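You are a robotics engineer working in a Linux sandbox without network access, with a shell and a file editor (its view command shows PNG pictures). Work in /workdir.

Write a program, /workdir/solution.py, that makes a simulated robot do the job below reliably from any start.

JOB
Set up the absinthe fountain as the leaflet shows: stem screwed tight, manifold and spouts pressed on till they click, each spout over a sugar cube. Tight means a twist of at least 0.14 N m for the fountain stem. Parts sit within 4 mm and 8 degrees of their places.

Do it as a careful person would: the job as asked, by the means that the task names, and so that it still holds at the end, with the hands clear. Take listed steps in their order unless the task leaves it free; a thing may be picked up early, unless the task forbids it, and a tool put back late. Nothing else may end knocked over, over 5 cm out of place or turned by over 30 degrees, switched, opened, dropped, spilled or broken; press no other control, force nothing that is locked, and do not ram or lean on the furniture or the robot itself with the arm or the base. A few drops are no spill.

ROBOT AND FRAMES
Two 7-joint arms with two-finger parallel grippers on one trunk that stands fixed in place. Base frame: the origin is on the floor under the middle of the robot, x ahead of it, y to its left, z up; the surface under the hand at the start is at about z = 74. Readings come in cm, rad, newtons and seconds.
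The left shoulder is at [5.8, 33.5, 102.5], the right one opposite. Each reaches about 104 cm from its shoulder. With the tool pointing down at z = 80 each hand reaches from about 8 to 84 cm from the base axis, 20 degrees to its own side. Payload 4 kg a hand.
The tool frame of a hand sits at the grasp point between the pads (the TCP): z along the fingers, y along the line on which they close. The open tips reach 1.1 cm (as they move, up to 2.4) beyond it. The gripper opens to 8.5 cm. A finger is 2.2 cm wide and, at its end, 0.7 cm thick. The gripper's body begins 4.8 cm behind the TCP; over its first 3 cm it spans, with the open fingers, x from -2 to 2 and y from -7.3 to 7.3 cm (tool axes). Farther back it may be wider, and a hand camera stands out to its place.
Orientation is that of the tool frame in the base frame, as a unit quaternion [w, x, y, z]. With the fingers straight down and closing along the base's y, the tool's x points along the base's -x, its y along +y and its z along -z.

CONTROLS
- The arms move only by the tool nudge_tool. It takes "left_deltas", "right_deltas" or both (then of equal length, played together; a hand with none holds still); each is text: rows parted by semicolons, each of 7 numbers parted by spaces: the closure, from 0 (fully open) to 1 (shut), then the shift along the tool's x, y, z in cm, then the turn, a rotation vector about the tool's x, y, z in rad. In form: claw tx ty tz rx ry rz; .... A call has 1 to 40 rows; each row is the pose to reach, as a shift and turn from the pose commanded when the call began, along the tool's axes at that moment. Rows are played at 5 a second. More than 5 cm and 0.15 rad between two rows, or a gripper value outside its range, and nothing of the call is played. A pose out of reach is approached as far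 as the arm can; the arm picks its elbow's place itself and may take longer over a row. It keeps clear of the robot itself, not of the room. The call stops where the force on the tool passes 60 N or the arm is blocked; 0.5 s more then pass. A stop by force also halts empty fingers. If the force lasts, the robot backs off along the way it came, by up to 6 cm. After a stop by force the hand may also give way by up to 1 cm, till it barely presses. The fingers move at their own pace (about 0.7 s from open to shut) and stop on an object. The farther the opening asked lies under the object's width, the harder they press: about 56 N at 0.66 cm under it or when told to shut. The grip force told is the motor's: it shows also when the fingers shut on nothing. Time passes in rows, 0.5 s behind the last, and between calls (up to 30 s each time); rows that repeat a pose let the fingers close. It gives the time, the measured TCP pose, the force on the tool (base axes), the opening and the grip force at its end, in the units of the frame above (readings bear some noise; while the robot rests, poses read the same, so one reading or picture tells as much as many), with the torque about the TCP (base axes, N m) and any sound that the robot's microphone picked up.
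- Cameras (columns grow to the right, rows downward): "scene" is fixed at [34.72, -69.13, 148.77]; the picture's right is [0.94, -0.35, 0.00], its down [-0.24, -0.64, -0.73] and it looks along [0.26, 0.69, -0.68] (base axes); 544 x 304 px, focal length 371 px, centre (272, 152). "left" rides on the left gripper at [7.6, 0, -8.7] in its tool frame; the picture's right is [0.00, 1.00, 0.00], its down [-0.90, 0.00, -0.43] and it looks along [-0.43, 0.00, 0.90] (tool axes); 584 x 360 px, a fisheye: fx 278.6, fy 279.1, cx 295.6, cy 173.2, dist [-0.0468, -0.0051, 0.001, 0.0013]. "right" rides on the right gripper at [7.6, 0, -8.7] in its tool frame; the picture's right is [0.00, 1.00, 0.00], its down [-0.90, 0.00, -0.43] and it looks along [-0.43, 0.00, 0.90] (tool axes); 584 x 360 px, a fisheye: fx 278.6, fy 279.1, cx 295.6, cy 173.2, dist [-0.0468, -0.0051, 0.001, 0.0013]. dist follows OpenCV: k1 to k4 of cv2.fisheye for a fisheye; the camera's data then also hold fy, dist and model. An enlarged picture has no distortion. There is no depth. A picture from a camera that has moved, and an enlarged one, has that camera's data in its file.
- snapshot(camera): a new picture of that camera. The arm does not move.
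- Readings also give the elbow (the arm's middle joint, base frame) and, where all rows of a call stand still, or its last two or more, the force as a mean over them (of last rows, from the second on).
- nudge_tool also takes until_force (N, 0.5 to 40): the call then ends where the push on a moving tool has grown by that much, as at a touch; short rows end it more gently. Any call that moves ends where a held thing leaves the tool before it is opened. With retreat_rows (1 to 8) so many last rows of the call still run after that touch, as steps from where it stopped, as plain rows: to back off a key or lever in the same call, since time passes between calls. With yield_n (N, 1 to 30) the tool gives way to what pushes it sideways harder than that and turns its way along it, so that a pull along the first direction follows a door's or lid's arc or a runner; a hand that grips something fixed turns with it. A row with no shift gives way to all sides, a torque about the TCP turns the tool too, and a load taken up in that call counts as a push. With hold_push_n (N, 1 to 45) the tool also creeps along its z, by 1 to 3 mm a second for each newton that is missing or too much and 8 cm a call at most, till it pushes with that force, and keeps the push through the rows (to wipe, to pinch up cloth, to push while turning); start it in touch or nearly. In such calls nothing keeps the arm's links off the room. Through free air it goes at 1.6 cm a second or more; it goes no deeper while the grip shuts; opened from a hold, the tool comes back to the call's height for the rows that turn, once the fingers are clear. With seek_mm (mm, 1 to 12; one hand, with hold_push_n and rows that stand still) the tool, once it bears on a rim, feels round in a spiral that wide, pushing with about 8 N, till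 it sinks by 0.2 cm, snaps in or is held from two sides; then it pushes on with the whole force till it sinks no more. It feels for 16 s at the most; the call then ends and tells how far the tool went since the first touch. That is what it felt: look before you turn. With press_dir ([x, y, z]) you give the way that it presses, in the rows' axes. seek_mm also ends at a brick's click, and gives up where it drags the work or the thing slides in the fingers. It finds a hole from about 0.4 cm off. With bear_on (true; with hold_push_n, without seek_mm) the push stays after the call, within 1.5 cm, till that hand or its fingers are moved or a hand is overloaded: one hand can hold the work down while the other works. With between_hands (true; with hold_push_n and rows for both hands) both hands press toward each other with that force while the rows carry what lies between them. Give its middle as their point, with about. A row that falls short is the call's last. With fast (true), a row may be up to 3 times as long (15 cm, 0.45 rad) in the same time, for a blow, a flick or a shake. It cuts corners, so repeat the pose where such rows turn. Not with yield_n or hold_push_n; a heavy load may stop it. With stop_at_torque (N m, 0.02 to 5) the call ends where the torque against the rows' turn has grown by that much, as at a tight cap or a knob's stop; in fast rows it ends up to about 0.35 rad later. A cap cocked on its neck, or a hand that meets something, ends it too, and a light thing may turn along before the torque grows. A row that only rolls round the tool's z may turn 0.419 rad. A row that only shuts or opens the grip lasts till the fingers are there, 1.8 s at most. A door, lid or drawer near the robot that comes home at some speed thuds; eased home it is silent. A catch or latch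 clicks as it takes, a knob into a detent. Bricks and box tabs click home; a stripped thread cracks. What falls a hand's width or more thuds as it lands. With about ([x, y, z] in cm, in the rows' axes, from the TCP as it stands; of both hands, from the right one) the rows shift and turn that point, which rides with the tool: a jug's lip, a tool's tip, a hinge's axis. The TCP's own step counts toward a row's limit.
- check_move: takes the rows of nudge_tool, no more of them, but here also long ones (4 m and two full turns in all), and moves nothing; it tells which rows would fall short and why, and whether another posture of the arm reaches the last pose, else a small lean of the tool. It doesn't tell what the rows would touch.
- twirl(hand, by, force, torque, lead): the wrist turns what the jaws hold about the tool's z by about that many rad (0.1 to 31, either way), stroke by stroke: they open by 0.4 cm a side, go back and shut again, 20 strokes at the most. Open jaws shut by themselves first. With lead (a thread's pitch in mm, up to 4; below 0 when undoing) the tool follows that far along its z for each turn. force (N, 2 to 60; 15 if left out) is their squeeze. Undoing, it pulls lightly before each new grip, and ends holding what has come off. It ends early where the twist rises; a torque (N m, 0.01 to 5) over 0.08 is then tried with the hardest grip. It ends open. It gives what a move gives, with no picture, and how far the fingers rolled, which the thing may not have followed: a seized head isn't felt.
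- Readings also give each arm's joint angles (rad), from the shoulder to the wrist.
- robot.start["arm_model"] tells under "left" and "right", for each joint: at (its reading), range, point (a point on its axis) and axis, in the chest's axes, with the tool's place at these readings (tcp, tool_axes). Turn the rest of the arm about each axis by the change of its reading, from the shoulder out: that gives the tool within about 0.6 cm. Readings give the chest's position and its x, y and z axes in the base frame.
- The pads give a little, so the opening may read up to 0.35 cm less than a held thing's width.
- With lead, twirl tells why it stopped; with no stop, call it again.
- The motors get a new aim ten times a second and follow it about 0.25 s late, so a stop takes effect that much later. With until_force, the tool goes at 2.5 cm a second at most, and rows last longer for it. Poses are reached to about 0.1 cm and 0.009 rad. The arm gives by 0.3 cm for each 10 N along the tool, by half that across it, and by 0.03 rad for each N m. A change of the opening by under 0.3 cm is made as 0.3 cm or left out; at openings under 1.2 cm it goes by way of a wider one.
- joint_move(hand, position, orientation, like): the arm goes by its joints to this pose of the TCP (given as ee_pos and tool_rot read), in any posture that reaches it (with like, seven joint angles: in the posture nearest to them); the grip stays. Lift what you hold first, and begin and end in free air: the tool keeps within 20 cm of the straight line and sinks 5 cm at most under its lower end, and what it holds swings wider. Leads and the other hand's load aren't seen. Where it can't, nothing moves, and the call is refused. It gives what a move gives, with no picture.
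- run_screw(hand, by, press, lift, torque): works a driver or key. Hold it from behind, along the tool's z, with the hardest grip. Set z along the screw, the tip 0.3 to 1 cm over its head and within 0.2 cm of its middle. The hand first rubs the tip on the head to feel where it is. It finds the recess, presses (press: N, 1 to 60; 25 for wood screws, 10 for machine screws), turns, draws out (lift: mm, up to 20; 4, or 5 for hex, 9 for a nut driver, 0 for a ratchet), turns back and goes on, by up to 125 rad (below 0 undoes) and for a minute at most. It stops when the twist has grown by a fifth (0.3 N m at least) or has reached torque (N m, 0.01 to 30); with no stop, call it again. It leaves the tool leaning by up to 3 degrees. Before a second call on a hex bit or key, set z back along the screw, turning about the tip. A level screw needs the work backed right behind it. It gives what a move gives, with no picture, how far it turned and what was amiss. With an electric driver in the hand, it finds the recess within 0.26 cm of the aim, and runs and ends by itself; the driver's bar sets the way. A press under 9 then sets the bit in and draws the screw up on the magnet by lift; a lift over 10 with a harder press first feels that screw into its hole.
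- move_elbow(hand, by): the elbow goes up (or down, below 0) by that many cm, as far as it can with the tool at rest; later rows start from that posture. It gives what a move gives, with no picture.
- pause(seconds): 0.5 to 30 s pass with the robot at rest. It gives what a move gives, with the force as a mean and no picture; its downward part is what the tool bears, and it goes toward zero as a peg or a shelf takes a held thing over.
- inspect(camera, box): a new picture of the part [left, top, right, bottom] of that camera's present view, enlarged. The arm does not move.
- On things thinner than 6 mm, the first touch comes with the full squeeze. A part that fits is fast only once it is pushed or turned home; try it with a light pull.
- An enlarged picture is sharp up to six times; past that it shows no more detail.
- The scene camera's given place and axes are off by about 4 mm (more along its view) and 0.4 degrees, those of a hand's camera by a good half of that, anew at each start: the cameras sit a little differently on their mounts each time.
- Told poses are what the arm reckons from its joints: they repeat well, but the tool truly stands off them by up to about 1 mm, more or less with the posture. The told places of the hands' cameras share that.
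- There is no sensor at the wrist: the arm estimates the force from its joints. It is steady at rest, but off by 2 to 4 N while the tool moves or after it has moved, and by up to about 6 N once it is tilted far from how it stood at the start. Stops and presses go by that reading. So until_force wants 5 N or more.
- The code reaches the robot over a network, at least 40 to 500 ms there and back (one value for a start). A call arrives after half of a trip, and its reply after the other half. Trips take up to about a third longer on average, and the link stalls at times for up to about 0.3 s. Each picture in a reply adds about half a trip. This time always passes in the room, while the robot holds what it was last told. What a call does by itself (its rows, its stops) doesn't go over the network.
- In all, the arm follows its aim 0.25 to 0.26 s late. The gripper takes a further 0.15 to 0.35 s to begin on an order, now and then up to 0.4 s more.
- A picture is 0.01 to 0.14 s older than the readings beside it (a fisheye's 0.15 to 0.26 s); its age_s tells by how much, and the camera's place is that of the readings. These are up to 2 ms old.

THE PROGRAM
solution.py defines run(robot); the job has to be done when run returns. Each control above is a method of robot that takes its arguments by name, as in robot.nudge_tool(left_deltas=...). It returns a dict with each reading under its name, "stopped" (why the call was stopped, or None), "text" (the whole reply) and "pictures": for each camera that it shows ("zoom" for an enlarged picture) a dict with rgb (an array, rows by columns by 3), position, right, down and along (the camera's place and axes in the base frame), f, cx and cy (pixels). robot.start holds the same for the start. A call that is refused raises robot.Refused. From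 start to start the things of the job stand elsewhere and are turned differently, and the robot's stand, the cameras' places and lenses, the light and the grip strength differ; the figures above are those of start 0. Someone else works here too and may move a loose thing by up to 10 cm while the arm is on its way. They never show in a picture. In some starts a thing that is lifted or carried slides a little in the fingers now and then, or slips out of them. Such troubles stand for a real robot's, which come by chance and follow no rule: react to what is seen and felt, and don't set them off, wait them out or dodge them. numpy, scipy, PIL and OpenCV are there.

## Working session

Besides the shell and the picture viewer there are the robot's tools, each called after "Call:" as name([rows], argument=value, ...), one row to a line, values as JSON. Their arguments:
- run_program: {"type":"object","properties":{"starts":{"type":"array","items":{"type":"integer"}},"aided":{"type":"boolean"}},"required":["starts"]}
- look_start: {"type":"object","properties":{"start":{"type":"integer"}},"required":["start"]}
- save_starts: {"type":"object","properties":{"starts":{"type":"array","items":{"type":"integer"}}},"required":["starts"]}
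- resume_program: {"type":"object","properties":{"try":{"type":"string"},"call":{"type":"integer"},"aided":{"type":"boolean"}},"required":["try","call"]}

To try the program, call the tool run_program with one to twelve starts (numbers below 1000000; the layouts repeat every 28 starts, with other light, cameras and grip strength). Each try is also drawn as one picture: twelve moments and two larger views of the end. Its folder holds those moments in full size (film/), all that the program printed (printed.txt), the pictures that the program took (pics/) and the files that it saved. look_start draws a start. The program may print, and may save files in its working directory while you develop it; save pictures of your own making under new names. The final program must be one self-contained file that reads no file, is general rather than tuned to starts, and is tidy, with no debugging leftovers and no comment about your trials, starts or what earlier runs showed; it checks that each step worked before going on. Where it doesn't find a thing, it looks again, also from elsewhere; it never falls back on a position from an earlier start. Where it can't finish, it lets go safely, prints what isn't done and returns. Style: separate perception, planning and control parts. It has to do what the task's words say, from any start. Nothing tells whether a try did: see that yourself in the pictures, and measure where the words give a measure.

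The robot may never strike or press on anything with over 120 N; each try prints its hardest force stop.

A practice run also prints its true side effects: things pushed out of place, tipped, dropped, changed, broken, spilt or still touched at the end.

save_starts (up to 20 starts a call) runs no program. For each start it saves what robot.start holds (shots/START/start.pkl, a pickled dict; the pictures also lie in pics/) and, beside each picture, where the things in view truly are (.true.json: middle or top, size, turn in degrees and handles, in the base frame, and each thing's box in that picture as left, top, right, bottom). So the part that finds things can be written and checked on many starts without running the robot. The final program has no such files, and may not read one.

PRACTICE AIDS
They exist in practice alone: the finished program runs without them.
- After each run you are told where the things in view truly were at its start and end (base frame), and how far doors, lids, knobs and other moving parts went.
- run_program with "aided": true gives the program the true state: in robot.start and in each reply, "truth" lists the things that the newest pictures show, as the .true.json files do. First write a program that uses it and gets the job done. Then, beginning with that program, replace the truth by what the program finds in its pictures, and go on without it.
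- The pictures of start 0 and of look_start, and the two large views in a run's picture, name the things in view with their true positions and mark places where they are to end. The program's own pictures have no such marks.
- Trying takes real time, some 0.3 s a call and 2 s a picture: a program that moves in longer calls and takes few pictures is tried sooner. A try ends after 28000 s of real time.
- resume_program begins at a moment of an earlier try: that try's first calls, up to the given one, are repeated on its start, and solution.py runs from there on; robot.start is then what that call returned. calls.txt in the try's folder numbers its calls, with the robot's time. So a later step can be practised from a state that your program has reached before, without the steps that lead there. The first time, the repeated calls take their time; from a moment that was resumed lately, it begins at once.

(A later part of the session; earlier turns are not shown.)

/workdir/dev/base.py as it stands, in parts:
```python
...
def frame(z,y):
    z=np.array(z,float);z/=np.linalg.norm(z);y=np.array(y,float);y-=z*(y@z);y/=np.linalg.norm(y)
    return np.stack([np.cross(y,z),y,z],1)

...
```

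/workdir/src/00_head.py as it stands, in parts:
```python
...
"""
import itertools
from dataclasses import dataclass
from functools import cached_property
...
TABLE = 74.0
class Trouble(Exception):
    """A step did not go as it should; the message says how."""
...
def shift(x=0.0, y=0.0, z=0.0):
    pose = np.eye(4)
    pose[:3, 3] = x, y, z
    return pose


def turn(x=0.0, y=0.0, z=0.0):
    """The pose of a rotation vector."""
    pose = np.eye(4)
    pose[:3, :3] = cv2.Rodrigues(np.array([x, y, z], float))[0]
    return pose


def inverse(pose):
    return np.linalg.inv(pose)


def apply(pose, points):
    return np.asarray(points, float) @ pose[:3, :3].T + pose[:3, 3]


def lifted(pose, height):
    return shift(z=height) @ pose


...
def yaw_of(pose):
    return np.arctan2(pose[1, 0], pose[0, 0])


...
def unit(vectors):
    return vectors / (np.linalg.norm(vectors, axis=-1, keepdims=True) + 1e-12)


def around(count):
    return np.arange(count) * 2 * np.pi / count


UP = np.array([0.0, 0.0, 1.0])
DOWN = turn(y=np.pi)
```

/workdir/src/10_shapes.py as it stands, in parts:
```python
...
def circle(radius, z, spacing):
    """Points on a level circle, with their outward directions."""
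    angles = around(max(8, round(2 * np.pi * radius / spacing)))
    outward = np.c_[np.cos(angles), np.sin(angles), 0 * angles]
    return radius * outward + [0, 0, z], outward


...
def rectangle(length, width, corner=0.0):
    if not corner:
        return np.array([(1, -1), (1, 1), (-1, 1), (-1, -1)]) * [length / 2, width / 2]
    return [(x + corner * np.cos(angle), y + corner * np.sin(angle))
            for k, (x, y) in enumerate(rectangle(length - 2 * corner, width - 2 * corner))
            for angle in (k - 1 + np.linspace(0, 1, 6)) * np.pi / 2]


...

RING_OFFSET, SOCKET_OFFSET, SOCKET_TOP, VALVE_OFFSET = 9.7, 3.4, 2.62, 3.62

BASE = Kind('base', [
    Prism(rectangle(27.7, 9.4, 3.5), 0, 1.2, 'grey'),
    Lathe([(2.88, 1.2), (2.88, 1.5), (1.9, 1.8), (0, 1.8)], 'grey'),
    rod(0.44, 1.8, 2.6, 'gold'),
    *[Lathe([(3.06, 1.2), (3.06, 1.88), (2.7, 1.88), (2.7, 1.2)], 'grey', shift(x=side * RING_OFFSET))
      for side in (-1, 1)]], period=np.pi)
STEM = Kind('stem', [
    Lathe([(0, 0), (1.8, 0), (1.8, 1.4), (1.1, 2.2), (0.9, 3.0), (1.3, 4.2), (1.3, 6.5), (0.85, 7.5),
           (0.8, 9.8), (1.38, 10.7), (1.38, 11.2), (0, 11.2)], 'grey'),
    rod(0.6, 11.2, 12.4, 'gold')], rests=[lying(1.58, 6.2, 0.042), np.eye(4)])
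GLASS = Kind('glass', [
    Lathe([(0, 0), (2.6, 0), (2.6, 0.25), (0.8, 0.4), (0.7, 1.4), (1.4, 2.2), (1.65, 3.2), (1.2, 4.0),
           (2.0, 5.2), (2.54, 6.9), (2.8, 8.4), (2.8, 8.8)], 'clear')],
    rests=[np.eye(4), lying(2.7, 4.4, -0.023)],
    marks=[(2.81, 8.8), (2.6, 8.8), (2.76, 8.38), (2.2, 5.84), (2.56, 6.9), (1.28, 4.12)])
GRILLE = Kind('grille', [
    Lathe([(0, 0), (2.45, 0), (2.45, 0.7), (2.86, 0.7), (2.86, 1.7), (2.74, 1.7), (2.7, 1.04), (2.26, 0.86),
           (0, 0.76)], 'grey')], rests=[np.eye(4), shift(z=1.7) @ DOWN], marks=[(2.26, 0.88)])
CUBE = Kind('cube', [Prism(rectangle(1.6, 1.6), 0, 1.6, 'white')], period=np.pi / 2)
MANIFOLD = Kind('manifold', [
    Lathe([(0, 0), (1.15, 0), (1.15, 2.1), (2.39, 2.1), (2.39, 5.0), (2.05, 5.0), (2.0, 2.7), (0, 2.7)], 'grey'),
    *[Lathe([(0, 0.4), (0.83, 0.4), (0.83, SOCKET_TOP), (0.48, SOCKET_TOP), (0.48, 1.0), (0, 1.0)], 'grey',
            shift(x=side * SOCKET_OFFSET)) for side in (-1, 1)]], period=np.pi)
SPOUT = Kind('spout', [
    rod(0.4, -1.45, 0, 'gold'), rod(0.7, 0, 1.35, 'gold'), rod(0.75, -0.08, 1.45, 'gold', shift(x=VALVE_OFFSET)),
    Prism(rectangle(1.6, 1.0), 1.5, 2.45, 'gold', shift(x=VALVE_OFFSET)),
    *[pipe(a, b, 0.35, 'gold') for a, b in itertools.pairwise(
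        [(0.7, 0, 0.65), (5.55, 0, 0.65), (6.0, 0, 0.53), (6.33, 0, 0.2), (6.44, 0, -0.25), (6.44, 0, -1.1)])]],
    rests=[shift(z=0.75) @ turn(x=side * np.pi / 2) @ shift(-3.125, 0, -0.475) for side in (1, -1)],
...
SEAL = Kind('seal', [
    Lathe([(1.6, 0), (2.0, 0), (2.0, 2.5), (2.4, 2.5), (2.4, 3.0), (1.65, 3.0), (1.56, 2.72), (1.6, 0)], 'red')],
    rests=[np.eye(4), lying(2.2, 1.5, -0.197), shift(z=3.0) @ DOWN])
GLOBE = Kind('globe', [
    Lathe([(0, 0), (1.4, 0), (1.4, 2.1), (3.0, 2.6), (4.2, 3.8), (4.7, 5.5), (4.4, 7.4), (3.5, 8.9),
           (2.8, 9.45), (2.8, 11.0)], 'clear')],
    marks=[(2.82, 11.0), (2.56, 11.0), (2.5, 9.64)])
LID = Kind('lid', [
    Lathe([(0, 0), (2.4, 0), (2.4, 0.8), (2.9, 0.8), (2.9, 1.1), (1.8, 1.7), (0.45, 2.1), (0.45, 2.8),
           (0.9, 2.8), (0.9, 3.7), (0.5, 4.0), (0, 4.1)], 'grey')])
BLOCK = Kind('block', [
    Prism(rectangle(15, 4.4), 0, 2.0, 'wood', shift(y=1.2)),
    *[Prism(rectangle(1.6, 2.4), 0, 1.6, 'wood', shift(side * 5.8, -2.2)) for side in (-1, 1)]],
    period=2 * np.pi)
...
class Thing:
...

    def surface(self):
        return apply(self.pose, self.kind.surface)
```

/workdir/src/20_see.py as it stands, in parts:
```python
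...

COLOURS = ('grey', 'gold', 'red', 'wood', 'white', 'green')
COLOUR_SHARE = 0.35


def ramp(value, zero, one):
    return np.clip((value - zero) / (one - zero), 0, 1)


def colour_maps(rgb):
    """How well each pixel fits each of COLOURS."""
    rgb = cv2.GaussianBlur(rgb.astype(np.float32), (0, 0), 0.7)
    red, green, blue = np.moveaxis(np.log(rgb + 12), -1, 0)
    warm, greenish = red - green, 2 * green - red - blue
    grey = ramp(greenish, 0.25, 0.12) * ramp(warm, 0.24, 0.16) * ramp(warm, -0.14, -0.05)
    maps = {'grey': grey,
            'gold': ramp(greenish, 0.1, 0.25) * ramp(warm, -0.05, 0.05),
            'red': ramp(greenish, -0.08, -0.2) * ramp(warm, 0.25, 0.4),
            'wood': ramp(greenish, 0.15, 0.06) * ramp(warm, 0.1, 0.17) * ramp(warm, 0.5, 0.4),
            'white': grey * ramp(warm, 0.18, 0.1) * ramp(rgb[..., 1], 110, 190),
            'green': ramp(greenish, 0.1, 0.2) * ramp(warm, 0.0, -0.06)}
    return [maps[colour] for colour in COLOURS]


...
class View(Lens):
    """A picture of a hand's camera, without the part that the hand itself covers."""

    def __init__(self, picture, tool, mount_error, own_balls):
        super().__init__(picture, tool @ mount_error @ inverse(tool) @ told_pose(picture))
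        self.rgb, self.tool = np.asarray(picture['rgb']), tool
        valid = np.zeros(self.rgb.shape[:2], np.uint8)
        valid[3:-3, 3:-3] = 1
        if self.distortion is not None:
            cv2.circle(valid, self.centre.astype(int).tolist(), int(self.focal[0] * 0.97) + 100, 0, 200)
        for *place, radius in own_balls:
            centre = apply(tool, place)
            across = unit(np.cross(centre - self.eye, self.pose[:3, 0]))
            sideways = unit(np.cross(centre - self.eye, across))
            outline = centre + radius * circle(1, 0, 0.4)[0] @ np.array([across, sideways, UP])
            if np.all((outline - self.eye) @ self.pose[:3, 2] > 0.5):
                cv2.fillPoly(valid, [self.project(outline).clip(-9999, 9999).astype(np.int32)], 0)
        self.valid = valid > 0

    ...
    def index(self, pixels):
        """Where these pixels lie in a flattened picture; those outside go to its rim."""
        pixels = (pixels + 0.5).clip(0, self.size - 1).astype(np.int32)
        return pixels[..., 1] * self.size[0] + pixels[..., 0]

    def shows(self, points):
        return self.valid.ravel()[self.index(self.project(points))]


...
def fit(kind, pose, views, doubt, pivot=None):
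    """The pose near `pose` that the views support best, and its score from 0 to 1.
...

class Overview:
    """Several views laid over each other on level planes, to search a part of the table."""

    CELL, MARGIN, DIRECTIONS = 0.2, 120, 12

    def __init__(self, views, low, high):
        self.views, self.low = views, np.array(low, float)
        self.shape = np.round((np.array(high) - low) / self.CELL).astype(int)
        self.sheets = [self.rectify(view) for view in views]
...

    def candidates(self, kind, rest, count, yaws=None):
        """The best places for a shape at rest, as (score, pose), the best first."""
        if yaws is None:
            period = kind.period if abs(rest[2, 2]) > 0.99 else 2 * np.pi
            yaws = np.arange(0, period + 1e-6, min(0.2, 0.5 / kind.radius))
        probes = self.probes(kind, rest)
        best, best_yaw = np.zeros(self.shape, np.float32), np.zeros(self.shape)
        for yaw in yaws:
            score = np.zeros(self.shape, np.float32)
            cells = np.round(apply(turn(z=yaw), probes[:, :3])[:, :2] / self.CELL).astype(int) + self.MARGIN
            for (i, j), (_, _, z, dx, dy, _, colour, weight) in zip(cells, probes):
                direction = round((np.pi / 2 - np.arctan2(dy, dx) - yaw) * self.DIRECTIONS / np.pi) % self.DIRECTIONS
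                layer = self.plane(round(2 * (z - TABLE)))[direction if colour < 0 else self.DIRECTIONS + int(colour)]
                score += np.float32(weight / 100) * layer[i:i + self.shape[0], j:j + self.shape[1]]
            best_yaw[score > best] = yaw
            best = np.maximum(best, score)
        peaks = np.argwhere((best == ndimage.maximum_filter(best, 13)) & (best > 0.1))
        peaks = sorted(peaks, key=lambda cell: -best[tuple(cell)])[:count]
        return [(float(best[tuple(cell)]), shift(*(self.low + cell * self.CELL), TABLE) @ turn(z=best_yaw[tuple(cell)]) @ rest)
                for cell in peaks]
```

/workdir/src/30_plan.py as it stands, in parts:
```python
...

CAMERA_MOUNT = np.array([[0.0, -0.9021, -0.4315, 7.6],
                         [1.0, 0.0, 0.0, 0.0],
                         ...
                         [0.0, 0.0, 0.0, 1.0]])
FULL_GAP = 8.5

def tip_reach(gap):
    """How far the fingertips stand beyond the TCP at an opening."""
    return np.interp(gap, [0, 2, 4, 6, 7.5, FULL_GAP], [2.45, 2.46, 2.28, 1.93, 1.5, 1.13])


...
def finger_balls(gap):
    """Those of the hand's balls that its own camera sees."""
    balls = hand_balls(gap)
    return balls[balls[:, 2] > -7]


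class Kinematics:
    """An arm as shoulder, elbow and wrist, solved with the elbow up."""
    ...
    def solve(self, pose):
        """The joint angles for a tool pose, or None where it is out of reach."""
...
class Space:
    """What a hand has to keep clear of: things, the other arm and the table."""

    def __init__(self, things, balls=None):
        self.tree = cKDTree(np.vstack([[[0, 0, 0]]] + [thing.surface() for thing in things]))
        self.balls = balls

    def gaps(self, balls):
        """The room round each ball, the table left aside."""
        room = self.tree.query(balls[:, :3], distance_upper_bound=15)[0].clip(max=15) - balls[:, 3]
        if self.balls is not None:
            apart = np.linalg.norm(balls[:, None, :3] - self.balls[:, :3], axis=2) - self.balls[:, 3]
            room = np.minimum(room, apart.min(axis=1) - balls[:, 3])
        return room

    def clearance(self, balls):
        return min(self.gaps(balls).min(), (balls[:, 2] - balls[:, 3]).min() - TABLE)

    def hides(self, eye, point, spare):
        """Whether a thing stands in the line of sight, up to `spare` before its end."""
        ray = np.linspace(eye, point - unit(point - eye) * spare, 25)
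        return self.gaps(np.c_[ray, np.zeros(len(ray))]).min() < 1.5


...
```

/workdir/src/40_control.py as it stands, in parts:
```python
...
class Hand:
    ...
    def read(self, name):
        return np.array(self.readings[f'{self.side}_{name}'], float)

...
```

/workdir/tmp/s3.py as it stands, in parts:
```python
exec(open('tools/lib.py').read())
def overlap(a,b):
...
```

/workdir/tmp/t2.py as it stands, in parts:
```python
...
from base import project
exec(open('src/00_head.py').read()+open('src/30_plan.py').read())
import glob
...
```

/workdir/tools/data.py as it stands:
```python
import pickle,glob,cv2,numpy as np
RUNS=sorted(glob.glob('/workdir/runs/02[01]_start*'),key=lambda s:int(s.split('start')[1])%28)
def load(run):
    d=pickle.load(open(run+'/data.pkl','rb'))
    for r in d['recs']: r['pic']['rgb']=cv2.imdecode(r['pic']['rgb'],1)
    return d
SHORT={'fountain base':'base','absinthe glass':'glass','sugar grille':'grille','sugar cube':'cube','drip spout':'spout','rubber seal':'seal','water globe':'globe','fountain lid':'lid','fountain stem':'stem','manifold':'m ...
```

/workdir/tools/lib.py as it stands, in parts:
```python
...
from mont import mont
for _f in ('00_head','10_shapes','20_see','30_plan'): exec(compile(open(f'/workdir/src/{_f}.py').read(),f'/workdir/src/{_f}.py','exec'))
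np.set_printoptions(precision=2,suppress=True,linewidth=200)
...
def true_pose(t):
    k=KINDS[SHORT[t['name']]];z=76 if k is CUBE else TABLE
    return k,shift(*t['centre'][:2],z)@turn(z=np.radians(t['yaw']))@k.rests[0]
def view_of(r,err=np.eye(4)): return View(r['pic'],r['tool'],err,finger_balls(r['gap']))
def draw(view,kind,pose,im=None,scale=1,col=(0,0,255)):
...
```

```bash
cd /workdir
python3 - <<'E'
s=open('src/10_shapes.py').read()
s=s.replace('''    def surface(self):
        return apply(self.pose, self.kind.surface)
''','''    def surface(self):
        return apply(self.pose, self.kind.surface)

    def covers(self, point):
        """Whether a point lies within the thing's outline as seen from above."""
        return np.linalg.norm(self.surface()[:, :2] - point[:2], axis=1).min() < 0.6
''')
open('src/10_shapes.py','w').write(s)

s=open('src/20_see.py').read()
s=s.replace('''    """A picture of a hand's camera, without the part that the hand itself covers."""

    def __init__(self, picture, tool, mount_error, own_balls):''','''    """A picture of a hand's camera, without the part that some balls (x, y, z, radius) cover."""

    def __init__(self, picture, tool, mount_error, balls):''')
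s=s.replace('''        for *place, radius in own_balls:
            centre = apply(tool, place)
            across''','''        ring = circle(1, 0, 0.4)[0]
        for centre, radius in zip(balls[:, :3], balls[:, 3]):
            across''').replace("radius * circle(1, 0, 0.4)[0] @","radius * ring @")
s=s.replace("COLOURS = ('grey', 'gold', 'red', 'wood', 'white', 'green')","COLOURS = ('grey', 'gold', 'red', 'wood', 'white')")
s=s.replace(""",
            'green': ramp(greenish, 0.1, 0.2) * ramp(warm, 0.0, -0.06)}""","}")
s=s.replace('''class Overview:''','''def resting_doubt(thing, slack):
    """How a thing that rests on a level surface may have moved, by about `slack` at its rim."""
    has_heading = thing.kind.period or abs(thing.pose[2, 2]) < 0.9
    return [slack, slack, 0, 0, 0, min(0.25, slack / thing.kind.radius) if has_heading else 0]


def estimate_mount_error(views, thing):
    """How a hand's camera sits off its told place, from several views of one upright round thing."""
    top = UP * thing.kind.surface[:, 2].max()
    sightings = [apply(fit(thing.kind, pose, [view], [0.1, 0.1, 0.25, 0, 0, 0])[0], top) for view, pose in views]

    def error(values):
        return CAMERA_MOUNT @ shift(*values[:3]) @ turn(*values[3:6]) @ inverse(CAMERA_MOUNT)

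    def misfit(values):
        terms = [values[:3] / 0.22, values[3:6] / 0.004]
        for (view, _), seen in zip(views, sightings):
            off = apply(view.tool @ error(values) @ inverse(view.tool), seen) - [*values[6:], thing.pose[2, 3] + top[2]]
            ray = unit(seen - view.eye)
            terms.append((off - 0.85 * ray * (off @ ray)) / 0.03)
        return np.concatenate(terms)

    found = optimize.least_squares(misfit, np.r_[np.zeros(6), thing.pose[:2, 3]], x_scale=[1, 1, 1] + [0.02] * 3 + [1, 1])
    if np.sqrt(np.mean(found.fun[6:] ** 2)) > 2.5:
        raise Trouble(f'the views of the {thing.kind.name} do not agree')
    return error(found.x)


class Overview:''')
s=s.replace('''    def candidates(self, kind, rest, count, yaws=None):
        """The best places for a shape at rest, as (score, pose), the best first."""
        if yaws is None:
            period = kind.period if abs(rest[2, 2]) > 0.99 else 2 * np.pi
            yaws = np.arange(0, period + 1e-6, min(0.2, 0.5 / kind.radius))
''','''    def candidates(self, kind, rest):
        """Likely places for a shape at rest, the best first."""
        period = kind.period if abs(rest[2, 2]) > 0.99 else 2 * np.pi
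        yaws = np.arange(0, period + 1e-6, np.clip(0.5 / kind.radius, 0.05, 0.2))
''')
a=s.index("        peaks = sorted(peaks")
s=s[:a]+'''        return [Thing(kind, shift(*(self.low + cell * self.CELL), TABLE) @ turn(z=best_yaw[tuple(cell)]) @ rest)
                for cell in sorted(peaks, key=lambda cell: -best[tuple(cell)])[:60]]

    def refine(self, thing):
        """Fits a thing to the three views that show it best, and returns its score."""
        points = thing.surface()[::7]
        views = sorted(self.views, key=lambda view: -view.shows(points).mean() ** 2 / np.linalg.norm(view.eye - thing.middle))
        fits = [fit(thing.kind, thing.pose, [view], resting_doubt(thing, 0.25)) for view in views[:3]]
        thing.pose = max(fits, key=lambda found: found[1])[0]
        return np.mean([score for _, score in fits])

    def identify(self, kind, count, known):
        """Up to `count` things of a kind, at places that the `known` things leave free."""
        def free(thing, others):
            return not any(other.covers(thing.middle) or thing.covers(other.middle) for other in others)

        rests = [(rest, known) for rest in kind.rests]
        for block in [thing for thing in known if thing.kind is BLOCK and kind is CUBE]:
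            rests.insert(0, (shift(z=BLOCK_TOP), [thing for thing in known if thing is not block]))
        scored = []
        for rank, (rest, others) in enumerate(rests):
            options = (thing for thing in self.candidates(kind, rest)
                       if free(thing, others) and (others is known or block.covers(thing.middle)))
            scored += [(self.refine(thing) - 0.1 * bool(rank), thing) for thing in itertools.islice(options, count + 2)]
        found = []
        for score, thing in sorted(scored, key=lambda entry: -entry[0]):
            if score > 0.3 and free(thing, found):
                found.append(thing)
        return found[:count]


'''
s=s.replace("COLOUR_SHARE = 0.35\n",'''COLOUR_SHARE = 0.35
CAMERA_MOUNT = np.array([[0.0, -0.9021, -0.4315, 7.6],
                         [1.0, 0.0, 0.0, 0.0],
                         [0.0, -0.4315, 0.9021, -8.7],
                         [0.0, 0.0, 0.0, 1.0]])
''')
open('src/20_see.py','w').write(s)

s=open('src/10_shapes.py').read()
s=s.replace("VALVE_OFFSET = 9.7, 3.4, 2.62, 3.62","VALVE_OFFSET, BLOCK_TOP = 9.7, 3.4, 2.62, 3.62, 2.0").replace("rectangle(15, 4.4), 0, 2.0,","rectangle(15, 4.4), 0, BLOCK_TOP,")
open('src/10_shapes.py','w').write(s)

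s=open('src/30_plan.py').read()
a=s.index("CAMERA_MOUNT");b=s.index("FULL_GAP")
s=s[:a]+s[b:]
s=s.replace('''    def __init__(self, things, balls=None):
        self.tree = cKDTree(np.vstack([[[0, 0, 0]]] + [thing.surface() for thing in things]))
        self.balls = balls
''','''    def __init__(self, things, balls=None, floor=TABLE):
        self.tree = cKDTree(np.vstack([[[0, 0, 0]]] + [thing.surface() for thing in things]))
        self.balls, self.floor = balls, floor
''').replace("(balls[:, 2] - balls[:, 3]).min() - TABLE)","(balls[:, 2] - balls[:, 3]).min() - self.floor)")
open('src/30_plan.py','w').write(s)
s=open('tools/lib.py').read()
s=s.replace("finger_balls(r['gap']))","np.c_[apply(r['tool'],finger_balls(r['gap'])[:,:3]),finger_balls(r['gap'])[:,3]])").replace("'30_plan')","'30_plan','35_grasps')")
open('tools/lib.py','w').write(s)
E
cat > src/35_grasps.py <<'E'
def plan_view(arm, joints, point, height, space, gap, load=None):
    """A tool pose that looks down on `point` from `height` above it, or None."""
    out = unit((point - arm.shoulder) * [1, 1, 0])
    options = []
    for lean, yaw in itertools.product((0.2, 0.4, 0.6, 0.0, -0.25), around(12)):
        tool = shift(*point) @ turn(*np.cross(out, UP) * lean) @ turn(z=yaw) @ DOWN @ shift(z=-height / np.cos(lean))
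        posture = arm.solve(tool)
        if posture is not None and posture[3] > 0.4 and space.clearance(arm.balls(posture, gap, load)) > 2:
            hidden = space.hides(apply(tool, CAMERA_MOUNT[:3, 3]), point, 9)
            options.append((abs(lean - 0.15) * 6 + abs(posture[6]) + 0.2 * np.abs(posture - joints).max() + 4 * hidden, tool))
    return min(options, key=lambda option: option[0])[1] if options else None


@dataclass(eq=False)
class Grasp:
    """A way to hold a thing: `pose` is the tool's in the thing's frame."""
    pose: np.ndarray
    width: float
    squeeze: float
    opening: float
    cost: float
    fits: bool


def pinches(frame, width, depth, pitches, squeeze=1.0, spare=2.0, cost=0.0, fits=True):
    """Grasps that close along the y of `frame`, their tips `depth` beyond its origin, each leaning by a pitch."""
    return [Grasp(frame @ turn(y=pitch) @ shift(z=depth - tip_reach(width)), width, squeeze,
                  min(FULL_GAP, width + spare), cost + 3 * abs(pitch), fits and abs(pitch) < 0.55) for pitch in pitches]


def from_above(height, yaw=0.0):
    return shift(z=height) @ turn(z=yaw) @ DOWN


def from_aside(height):
    """Frames that point at the axis of a round thing, with the camera toward its foot or its top."""
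    return [shift(z=height) @ turn(y=np.pi / 2) @ turn(z=yaw) for yaw in (0, np.pi)]


def spout_grasps():
    grasps = []
    for yaw in (0, np.pi):
        grasps += pinches(shift(x=0.45) @ from_above(0.8, yaw), 1.4, 0.5, (0, 0.17, -0.17), spare=1.4)
        for side in (1, -1):
            flank = turn(x=side * np.pi / 2)
            for pitch in (0, 0.26, 0.52):
                depth = (0.6 - 1.1 * np.sin(pitch)) / np.cos(pitch)
                grasps += pinches(shift(VALVE_OFFSET, 0, 1.18) @ flank @ turn(z=yaw), 2.53, depth, [pitch], fits=False)
                grasps += pinches(shift(VALVE_OFFSET, 0, 2.3 + 0.6 * pitch) @ flank @ turn(z=yaw + np.pi / 2),
                                  1.6, depth, [pitch], spare=1.4, cost=1.0, fits=False)
    return grasps


LEANS = (0, 0.26, 0.52, 0.7)
GRASPS = {
    STEM: pinches(from_above(10.95), 2.76, 2.1, [0]) + [
        grasp for frame in from_aside(5.4) for depth, cost in ((1.3, 0), (0.85, 0.5), (0.6, 1))
        for grasp in pinches(frame, 2.6, depth, LEANS[:3], spare=2.4, cost=cost, fits=False)],
    GLASS: pinches(from_above(8.5), 5.6, 1.6, LEANS, squeeze=0.5),
    GRILLE: pinches(from_above(1.3), 5.72, 0.6, LEANS),
    CUBE: pinches(from_above(1.0), 1.6, 0.65, [0], 0.35, 1.0) + pinches(from_above(1.15), 1.6, 0.45, LEANS[1:3], 0.35, 1.0),
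    MANIFOLD: [grasp for yaw in around(24)[:12] for grasp in pinches(from_above(4.2, yaw), 4.78, 1.1, LEANS[:3])],
    SPOUT: spout_grasps(),
    SEAL: pinches(shift(y=1.75) @ from_above(2.75), 1.3, 0.55, LEANS[:3], squeeze=0.6, spare=1.0),
    GLOBE: pinches(from_above(10.4), 5.64, 0.7, LEANS, squeeze=0.5),
    LID: pinches(from_above(3.25), 1.8, 0.8, LEANS),
}
BACK, RISE = 8.0, 6.0


@dataclass(eq=False)
class Stance:
    """An arm with a grasp on a thing at `pose`."""
    cost: float
    arm: Kinematics
    grasp: Grasp
    pose: np.ndarray

    @property
    def tool(self):
        return self.pose @ self.grasp.pose


def poses_alike(kind, pose):
    """The poses in which a thing looks and sits as in this one."""
    return [pose @ turn(z=angle) for angle in around(round(2 * np.pi / kind.period) if kind.period else 24)]


def strain(arm, tool, grasp, space):
    """How awkward it is to come to a tool pose and to lift from it; infinite where it can't be done."""
    tips = [(x, side * (grasp.width / 2 + y), tip_reach(grasp.width)) for x in (-1.1, 1.1) for y in (0, 0.7) for side in (-1, 1)]
    if tool[2, 2] > 0.4 or apply(tool, tips)[:, 2].min() < TABLE + 0.1:
        return np.inf
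    postures = []
    for pose in (lifted(tool, RISE), tool, tool @ shift(z=-BACK)):
        postures.append(arm.solve(pose))
        if postures[-1] is None or np.abs(postures[-1] - postures[0]).max() > 1.0:
            return np.inf
    balls = arm.balls(postures[1], grasp.opening)
    if (balls[:, 2] - balls[:, 3]).min() < TABLE - 0.05:
        return np.inf
    ways = [0 * UP, 2 * UP, RISE * UP, *np.outer((-2, -5, -BACK), tool[:3, 2])]
    room = space.gaps(np.vstack([balls + [*way, 0] for way in ways])).min()
    if room < 0.05:
        return np.inf
    hidden = space.hides(apply(tool @ shift(z=-BACK), CAMERA_MOUNT[:3, 3]), apply(tool, [0, 0, 2]), 7)
    bend = min(posture[3] for posture in postures)
    return 1.5 * max(0, 1.8 - room) + 5 * max(0, 0.6 - bend) + 0.15 * abs(postures[1][6]) + hidden


def stances(holds, kind, pose, space):
    """The best stance on a thing at `pose` for each (arm, grasp) that has one."""
    found = {}
    for arm, grasp in holds:
        best = min((Stance(grasp.cost + strain(arm, alike @ grasp.pose, grasp, space), arm, grasp, alike)
                    for alike in poses_alike(kind, pose)), key=lambda stance: stance.cost)
        if best.cost < np.inf:
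            found[arm, grasp] = best
    return found


def plan_meeting(kind, give, take, space):
    """Where one arm holds a thing upright for the other to take: both their stances, or None."""
    heading = give.grasp.pose[:3, 2]
    if give.arm is take.arm or abs(heading[2]) > 0.6:
        return None
    side = np.sign(give.arm.shoulder[1])
    options = []
    for z, x, y, forward in itertools.product((16, 22, 28), (40, 48), (0, -10, 10, -20), (0.2, 0.7)):
        pose = shift(x, y, TABLE + z) @ turn(z=side * (forward - np.pi / 2) - np.arctan2(heading[1], heading[0]))
        postures = [give.arm.solve(pose @ give.grasp.pose @ shift(z=-back)) for back in (0, BACK)]
        if any(posture is None for posture in postures) or np.abs(postures[0] - postures[1]).max() > 1:
            continue
        balls = give.arm.balls(postures[0], give.grasp.width, apply(inverse(give.grasp.pose), kind.surface[::5]))
        if min(space.clearance(balls), space.clearance(give.arm.balls(postures[1], give.grasp.opening))) < 4:
            continue
        beside = space.with_balls(give.arm.balls(postures[0], give.grasp.width))
        for taken in stances([(take.arm, take.grasp)], kind, pose, beside).values():
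            options.append((Stance(0, give.arm, give.grasp, pose), taken))
        if len(options) > 3:
            break
    return min(options, key=lambda pair: pair[1].cost, default=None)


@dataclass
class Transfer:
    """A pick and a placing, with a handover between them if `meeting` is given."""
    pick: Stance
    place: Stance
    meeting: tuple = None
    final: bool = True


def join(kind, picks, places, space):
    """The easiest transfer from one of the picks to one of the places, or None."""
    pairs = sorted(itertools.product(picks.values(), places.values()), key=lambda pair: pair[0].cost + pair[1].cost)
    for pick, place in pairs:
        if pick.arm is place.arm and pick.grasp is place.grasp:
            return Transfer(pick, place)
    for pick, place in pairs:
        meeting = plan_meeting(kind, pick, place, space)
        if meeting:
            return Transfer(pick, place, meeting)
    return None


def free_poses(thing, space):
    """Poses on the table, as the thing rests now, with room all round; the roomiest first."""
    rest = max(thing.kind.rests, key=lambda rest: rest[2, :3] @ thing.pose[2, :3])
    spots = np.array([(x, y, TABLE + 1, thing.kind.radius) for x in range(36, 68, 4) for y in range(-32, 44, 4)], float)
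    room = space.gaps(spots)
    order = np.argsort(0.1 * np.hypot(spots[:, 0] - 42, spots[:, 1]) - room.clip(max=5))
    yaws = around(6) if thing.kind.period or abs(rest[2, 2]) < 0.9 else [0]
    return [shift(*spots[k, :2], TABLE) @ turn(z=yaw) @ rest for k in order if room[k] > 1.5 for yaw in yaws]


def plan_transfer(arms, thing, goal, space):
    """The next transfer that brings a thing to `goal`: there itself, or to a place on the table on the way."""
    kind = thing.kind
    holds = list(itertools.product(arms, GRASPS[kind]))
    picks = stances(holds, kind, thing.pose, space)
    places = stances([hold for hold in holds if hold[1].fits], kind, goal, space)
    if not picks or not places:
        raise Trouble(f'no hand gets at the {kind.name}' + (' or its place' if picks else ''))
    transfer = join(kind, picks, places, space)
    if transfer:
        return transfer
    for pose in free_poses(thing, space)[:90]:
        puts = stances(picks, kind, pose, space)
        if puts and join(kind, stances(holds, kind, pose, space), places, space):
            hold = min(puts, key=lambda hold: picks[hold].cost + puts[hold].cost)
            return Transfer(picks[hold], puts[hold], final=False)
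    raise Trouble(f'there is no way to bring the {kind.name} to its place')


E
python3 - <<'E'
s=open('/workdir/src/30_plan.py').read()
s=s.replace('''    def gaps(self, balls):
        """The room''','''    def with_balls(self, balls):
        other = copy.copy(self)
        other.balls = balls
        return other

    def gaps(self, balls):
        """The room''')
open('/workdir/src/30_plan.py','w').write(s)
s=open('/workdir/src/00_head.py').read()
s=s.replace("import itertools\n","import copy\nimport itertools\n")
open('/workdir/src/00_head.py','w').write(s)
E
cat > tmp/pl.py <<'E'
exec(open('tools/lib.py').read())
st=pickle.load(open('shots/1/start.pkl','rb'))
arms=[Kinematics(st['arm_model'][s],st['chest position']) for s in('left','right')];nm={arms[0]:'L',arms[1]:'R'}
for idx in map(int,sys.argv[1].split(',')):
    d=load(RUNS[idx]);things=[Thing(*true_pose(t)) for t in d['things'] if t['name'] in SHORT]
    B=[t for t in things if t.kind is BASE][0].pose;print(RUNS[idx][-7:],B[:2,3],round(np.degrees(yaw_of(B))),end=': ')
    H=turn(z=np.pi)
    for k,g in((STEM,shift(z=1.8)),(GLASS,shift(9.7,0,1.2)),(GLASS,shift(-9.7,0,1.2)),(GRILLE,shift(9.7,0,9.3)),(GRILLE,shift(-9.7,0,9.3)),(CUBE,shift(9.7,0,10)),(CUBE,shift(-9.7,0,10)),(MANIFOLD,shift(z=12.85)),(SPOUT,shift(3.4,0,15.5)),(SPOUT,H@shift(3.4,0,15.5)),(SEAL,shift(z=15.4)),(GLOBE,shift(z=16.65)),(LID,shift(z=26.85))):
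        th=[t for t in things if t.kind is k and not t.fitted][0];t0=time.time();o=''
        try:
            for _ in range(3):
                T=plan_transfer(arms,th,B@g,Space([t for t in things if t is not th]));th.pose=T.place.pose
                o+=f'{nm[T.pick.arm]}{T.pick.cost:.1f}'+(f'x{T.meeting[1].cost:.1f}' if T.meeting else '>')+f'{nm[T.place.arm]}{T.place.cost:.1f} '
                if T.final: break
        except Trouble as e: o+='!!!'+str(e)
        th.pose=B@g;th.fitted=True;dt=time.time()-t0;print(k.name[:3],o+(f'[{dt:.0f}s]' if dt>3 else ''),end='|',flush=True)
    print()
E
export OMP_NUM_THREADS=1 OPENBLAS_NUM_THREADS=1; timeout 500 python3 tmp/pl.py 1,0
```

```text
start29 [54.4  6.9] -76: ste L0.2x0.0R0.0 |gla L0.0>L0.0 |gla L0.0>L0.0 |gri L0.0>L0.6 |gri L0.0>L0.6 |cub R2.4>R2.4 |cub R2.2>R3.0 |man R0.0>R0.0 |spo R0.2x2.1L1.7 |spo R1.6x3.0L2.4 |sea L0.0>L1.9 |glo R0.8>R0.8 |lid L0.8>L0.8 |
_start0 [51.2 11.3] -88: ste L2.7x0.1R0.0 |gla L0.8>L0.8 |gla L0.0>L0.0 |gri L0.8>L1.5 |gri L0.0>L0.6 |cub R2.4>R2.4 |cub L2.7>L3.1 |man R0.1>R0.0 |spo L0.1x2.1R1.7 |spo L0.1x2.0R2.4 |sea L0.0>L1.9 |glo R0.8>R0.8 |lid R0.8>R0.8 |
```

```bash
cd /workdir; export OMP_NUM_THREADS=1 OPENBLAS_NUM_THREADS=1; (timeout 550 python3 tmp/pl.py 2,3,4,5,6,7 > tmp/a.txt 2>&1 & timeout 550 python3 tmp/pl.py 8,9,10,11,12,13 > tmp/b.txt 2>&1; wait); cat tmp/a.txt tmp/b.txt; grep -h -i "left the tool\|twirl" runs/0*/log.txt | cut -c1-420 | tail -12; python3 -c "
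import pickle;s=pickle.load(open('/workdir/shots/1/start.pkl','rb'));print(s.keys());print(s['arm_model']['left']['range'])"
```

```text
_start2 [46.9 18.4] 5: ste L0.1x0.0R0.0 |gla L0.0>L0.0 |gla L0.0>L0.0 |gri L0.8>L0.6 |gri L0.0>L0.6 |cub R2.8>R3.1 |cub R2.7>R3.1 |man L0.0>L0.0 |spo !!!no hand gets at the spout|spo L0.1x2.1R1.7 |sea L0.0>L1.9 |glo R0.8>R0.8 |lid L0.8>L0.8 |
_start3 [43.7 10.5] -1: ste L0.2x0.0R0.0 |gla L0.0>L0.0 |gla L0.0>L0.0 |gri L0.0>L0.6 |gri L0.0>L0.6 |cub R2.3>R2.4 |cub R2.2>R2.4 |man R1.0>R0.8 |spo L0.0x1.7R1.7 |spo L0.1x2.1R1.8 |sea R0.0>R1.9 |glo R0.0>R0.0 |lid L0.0>L0.0 |
start32 [46.7  2. ] -40: ste L2.0x0.0R0.0 |gla L0.8>L0.8 |gla L0.0>L0.0 |gri L0.0>L0.6 |gri L0.0>L0.6 |cub R2.7>R3.1 |cub R2.6>R3.0 |man L0.1>L0.0 |spo R0.0x2.1L1.6 |spo R0.2x1.8L1.6 |sea R0.0>R1.9 |glo R0.0>R0.0 |lid R0.0>R0.0 |
_start5 [70.7 15. ] 82: ste R1.6x0.1L0.4 |gla L0.8>L0.8 |gla L0.0>L1.0 |gri L0.0>L0.6 |gri L0.0>L2.1 |cub L3.8>L4.1 |cub R2.7>R3.3 |man L0.8>L0.9 |spo R1.6x1.8L3.3 |spo R2.6>R2.0 R0.1x2.4L3.8 |sea L1.6>L3.6 |glo R1.6>R2.7 |lid L0.8>L1.0 |
start34 [48.9 14.3] 2: ste R0.1x0.0L0.0 |gla L0.0>L0.0 |gla L0.0>L0.0 |gri L0.0>L0.7 |gri L0.0>L0.6 |cub R2.7>R3.1 |cub R2.7>R3.1 |man R0.1>R0.0 |spo L0.3x2.0R2.4 |spo L0.9x2.1R1.7 |sea L0.0>L1.9 |glo R0.8>R0.8 |lid R0.8>R0.8 |
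_start7 [57.5 20.8] -179: ste L0.2>L0.1 R0.1x0.0L0.0 |gla L1.7>L1.6 |gla L0.0>L0.0 |gri L0.0>L0.6 |gri L0.0>L0.6 |cub R2.8>R3.1 |cub L4.2>L4.2 |man L0.0>L0.0 |spo R0.0x1.8L1.6 |spo R0.1x2.1L1.6 |sea L0.0>L1.9 |glo R1.6>R1.6 |lid L0.3>L0.0 |
start36 [43.6 13.1] 15: ste R0.0x0.0L0.0 |gla L0.0>L0.0 |gla L0.0>L0.0 |gri L0.0>L0.6 |gri L0.0>L0.7 |cub R2.3>R3.1 |cub R2.2>R2.5 |man L0.0>L0.0 |spo R0.1x2.1L1.7 |spo R0.1x1.8L1.7 |sea L0.0>L1.9 |glo R0.8>R0.8 |lid L0.0>L0.0 |
_start9 [59.9  5.6] -84: ste L0.0x0.0R0.0 |gla L0.0>L0.0 |gla L0.0>L0.0 |gri L0.0>L0.6 |gri L0.8>L1.5 |cub R2.7>R3.1 |cub R2.7>R3.1 |man L0.1>L0.1 |spo R0.2x2.1L1.8 |spo R0.1x1.8L1.8 |sea L0.1>L1.9 |glo L0.0>L0.8 |lid R0.8>R0.8 |
start38 [54.4 24.6] -8: ste R1.3x0.1L0.0 |gla L0.0>L0.0 |gla L0.0>L0.0 |gri L0.0>L0.6 |gri L0.4>L0.6 |cub L3.9>L3.0 |cub R2.7>R3.1 |man L0.0>L0.0 |spo L1.7>L2.0 R0.1x2.1L1.6 |spo R0.0x1.8L1.6 |sea R0.8>R3.7 |glo R1.6>R1.6 |lid L0.8>L0.8 |
start11 [60.  5.] -90: ste L0.1x0.0R0.0 |gla L0.0>L0.0 |gla L0.0>L0.0 |gri L0.0>L0.6 |gri L0.1>L0.6 |cub R2.3>R2.4 |cub R2.7>R3.1 |man R0.9>R0.9 |spo R1.7x1.1L1.8 |spo R3.1x0.9L1.8 |sea R0.0>R2.6 |glo R0.8>R0.8 |lid R0.8>R0.8 |
start40 [54.8  2.6] -90: ste L0.1x0.0R0.0 |gla L0.0>L0.0 |gla L0.0>L0.0 |gri L0.2>L0.6 |gri L0.0>L0.6 |cub R2.3>R2.4 |cub R2.1>R2.6 |man L0.0>L0.0 |spo L3.3x1.2R1.8 |spo L0.1x1.7R1.7 |sea R0.0>R1.9 |glo R0.8>R0.8 |lid L0.8>L0.8 |
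start13 [61.  10.2] 168: ste R1.9x0.0L0.0 |gla L0.0>L0.0 |gla L0.2>L1.0 |gri L0.0>L0.6 |gri L0.0>L2.1 |cub R2.3>R2.4 |cub L2.8>L3.0 |man L0.1>L0.1 |spo R0.1x1.8L1.6 |spo R0.8x1.5L1.6 |sea L0.8>L1.9 |glo R0.8>R1.3 |lid L0.8>L0.8 |
212.5 r twirl p=54.30 6.95 87.09 F=0.1 0.7 1.4 T=-0.04 -0.02 0.08 g=4.1/0.2 fingers rolled: 2.478 | strokes: 3 | stopped: the twist at the wrist rose to the torque asked for
216.7 r twirl p=54.32 6.93 87.13 F=-0.7 -1.2 0.3 T=0.14 -0.22 0.23 g=4.1/0.0 fingers rolled: 2.478 | strokes: 3 | stopped: the twist at the wrist rose to the torque asked for
229.6 r twirl p=54.33 6.93 87.16 F=0.3 0.0 2.0 T=-0.16 0.01 0.11 g=4.02/0.1 fingers rolled: 0.035 | strokes: 2 | stopped: the twist at the wrist rose to the torque asked for
242.7 r twirl p=54.33 6.91 87.20 F=0.3 -2.2 1.1 T=0.38 -0.16 0.36 g=4.13/0.1 fingers rolled: 0.035 | strokes: 2 | stopped: the twist at the wrist rose to the torque asked for
255.8 r twirl p=54.32 6.92 87.22 F=-1.1 -0.8 1.0 T=0.29 -0.30 0.09 g=4.13/0.1 fingers rolled: 0.017 | strokes: 2 | stopped: the twist at the wrist rose to the torque asked for
269.0 r twirl p=54.30 6.94 87.24 F=0.6 -0.1 1.4 T=-0.08 0.00 0.17 g=4.13/0.0 fingers rolled: 0.017 | strokes: 2 | stopped: the twist at the wrist rose to the torque asked for
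282.2 r twirl p=54.32 6.96 87.26 F=0.2 0.1 0.1 T=-0.22 -0.17 0.11 g=4.13/0.1 fingers rolled: 0.017 | strokes: 2 | stopped: the twist at the wrist rose to the torque asked for
295.5 r twirl p=54.31 6.98 87.28 F=-0.7 -1.2 1.0 T=0.08 -0.33 0.22 g=4.13/0.1 fingers rolled: 0.017 | strokes: 2 | stopped: the twist at the wrist rose to the torque asked for
309.2 r twirl p=54.28 7.04 87.28 F=-0.4 -0.1 0.1 T=0.04 -0.08 0.10 g=4.13/0.0 fingers rolled: 0.035 | strokes: 2 | stopped: the twist at the wrist rose to the torque asked for
319.2 r twirl p=54.36 7.03 87.26 F=0.0 -0.3 0.4 T=-0.16 -0.16 0.11 g=4.13/0.1 fingers rolled: 0.995 | strokes: 1
#55 691.1 r nudge  p=55.99 -24.51 92.99 F=1.6 -0.4 -0.1 g=1.33/0.0 stops so far: 1, the hardest at 78 N | stopped in row 6 (right hand): the held thing left the tool; the commanded pose is now the measured one
#56 356.6 l joint  p=55.08 27.18 90.52 F=1.0 -4.7 -0.5 g=5.38/0.1 heard: thud | stopped (left hand): the held thing left the tool; the commanded pose is now the measured one
dict_keys(['stopped', 'text', 't', 'left_ee_pos', 'left_tool_rot', 'left_contact_force', 'left_wrist_torque', 'left_finger_gap', 'left_gripper_force', 'left_joint angles', 'left_elbow', 'right_ee_pos', 'right_tool_rot', 'right_contact_force', 'right_wrist_torque', 'right_finger_gap', 'right_gripper_force', 'right_joint angles', 'right_elbow', 'chest position', 'chest axes', 'pictures', 'arm_model'])
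[[-3.05433, 3.05433], [-2.19911, 2.19911], [-3.05433, 3.05433], [0.03491, 2.53073], [-3.05433, 3.05433], [-2.04204, 2.04204], [-3.05433, 3.05433]]
```

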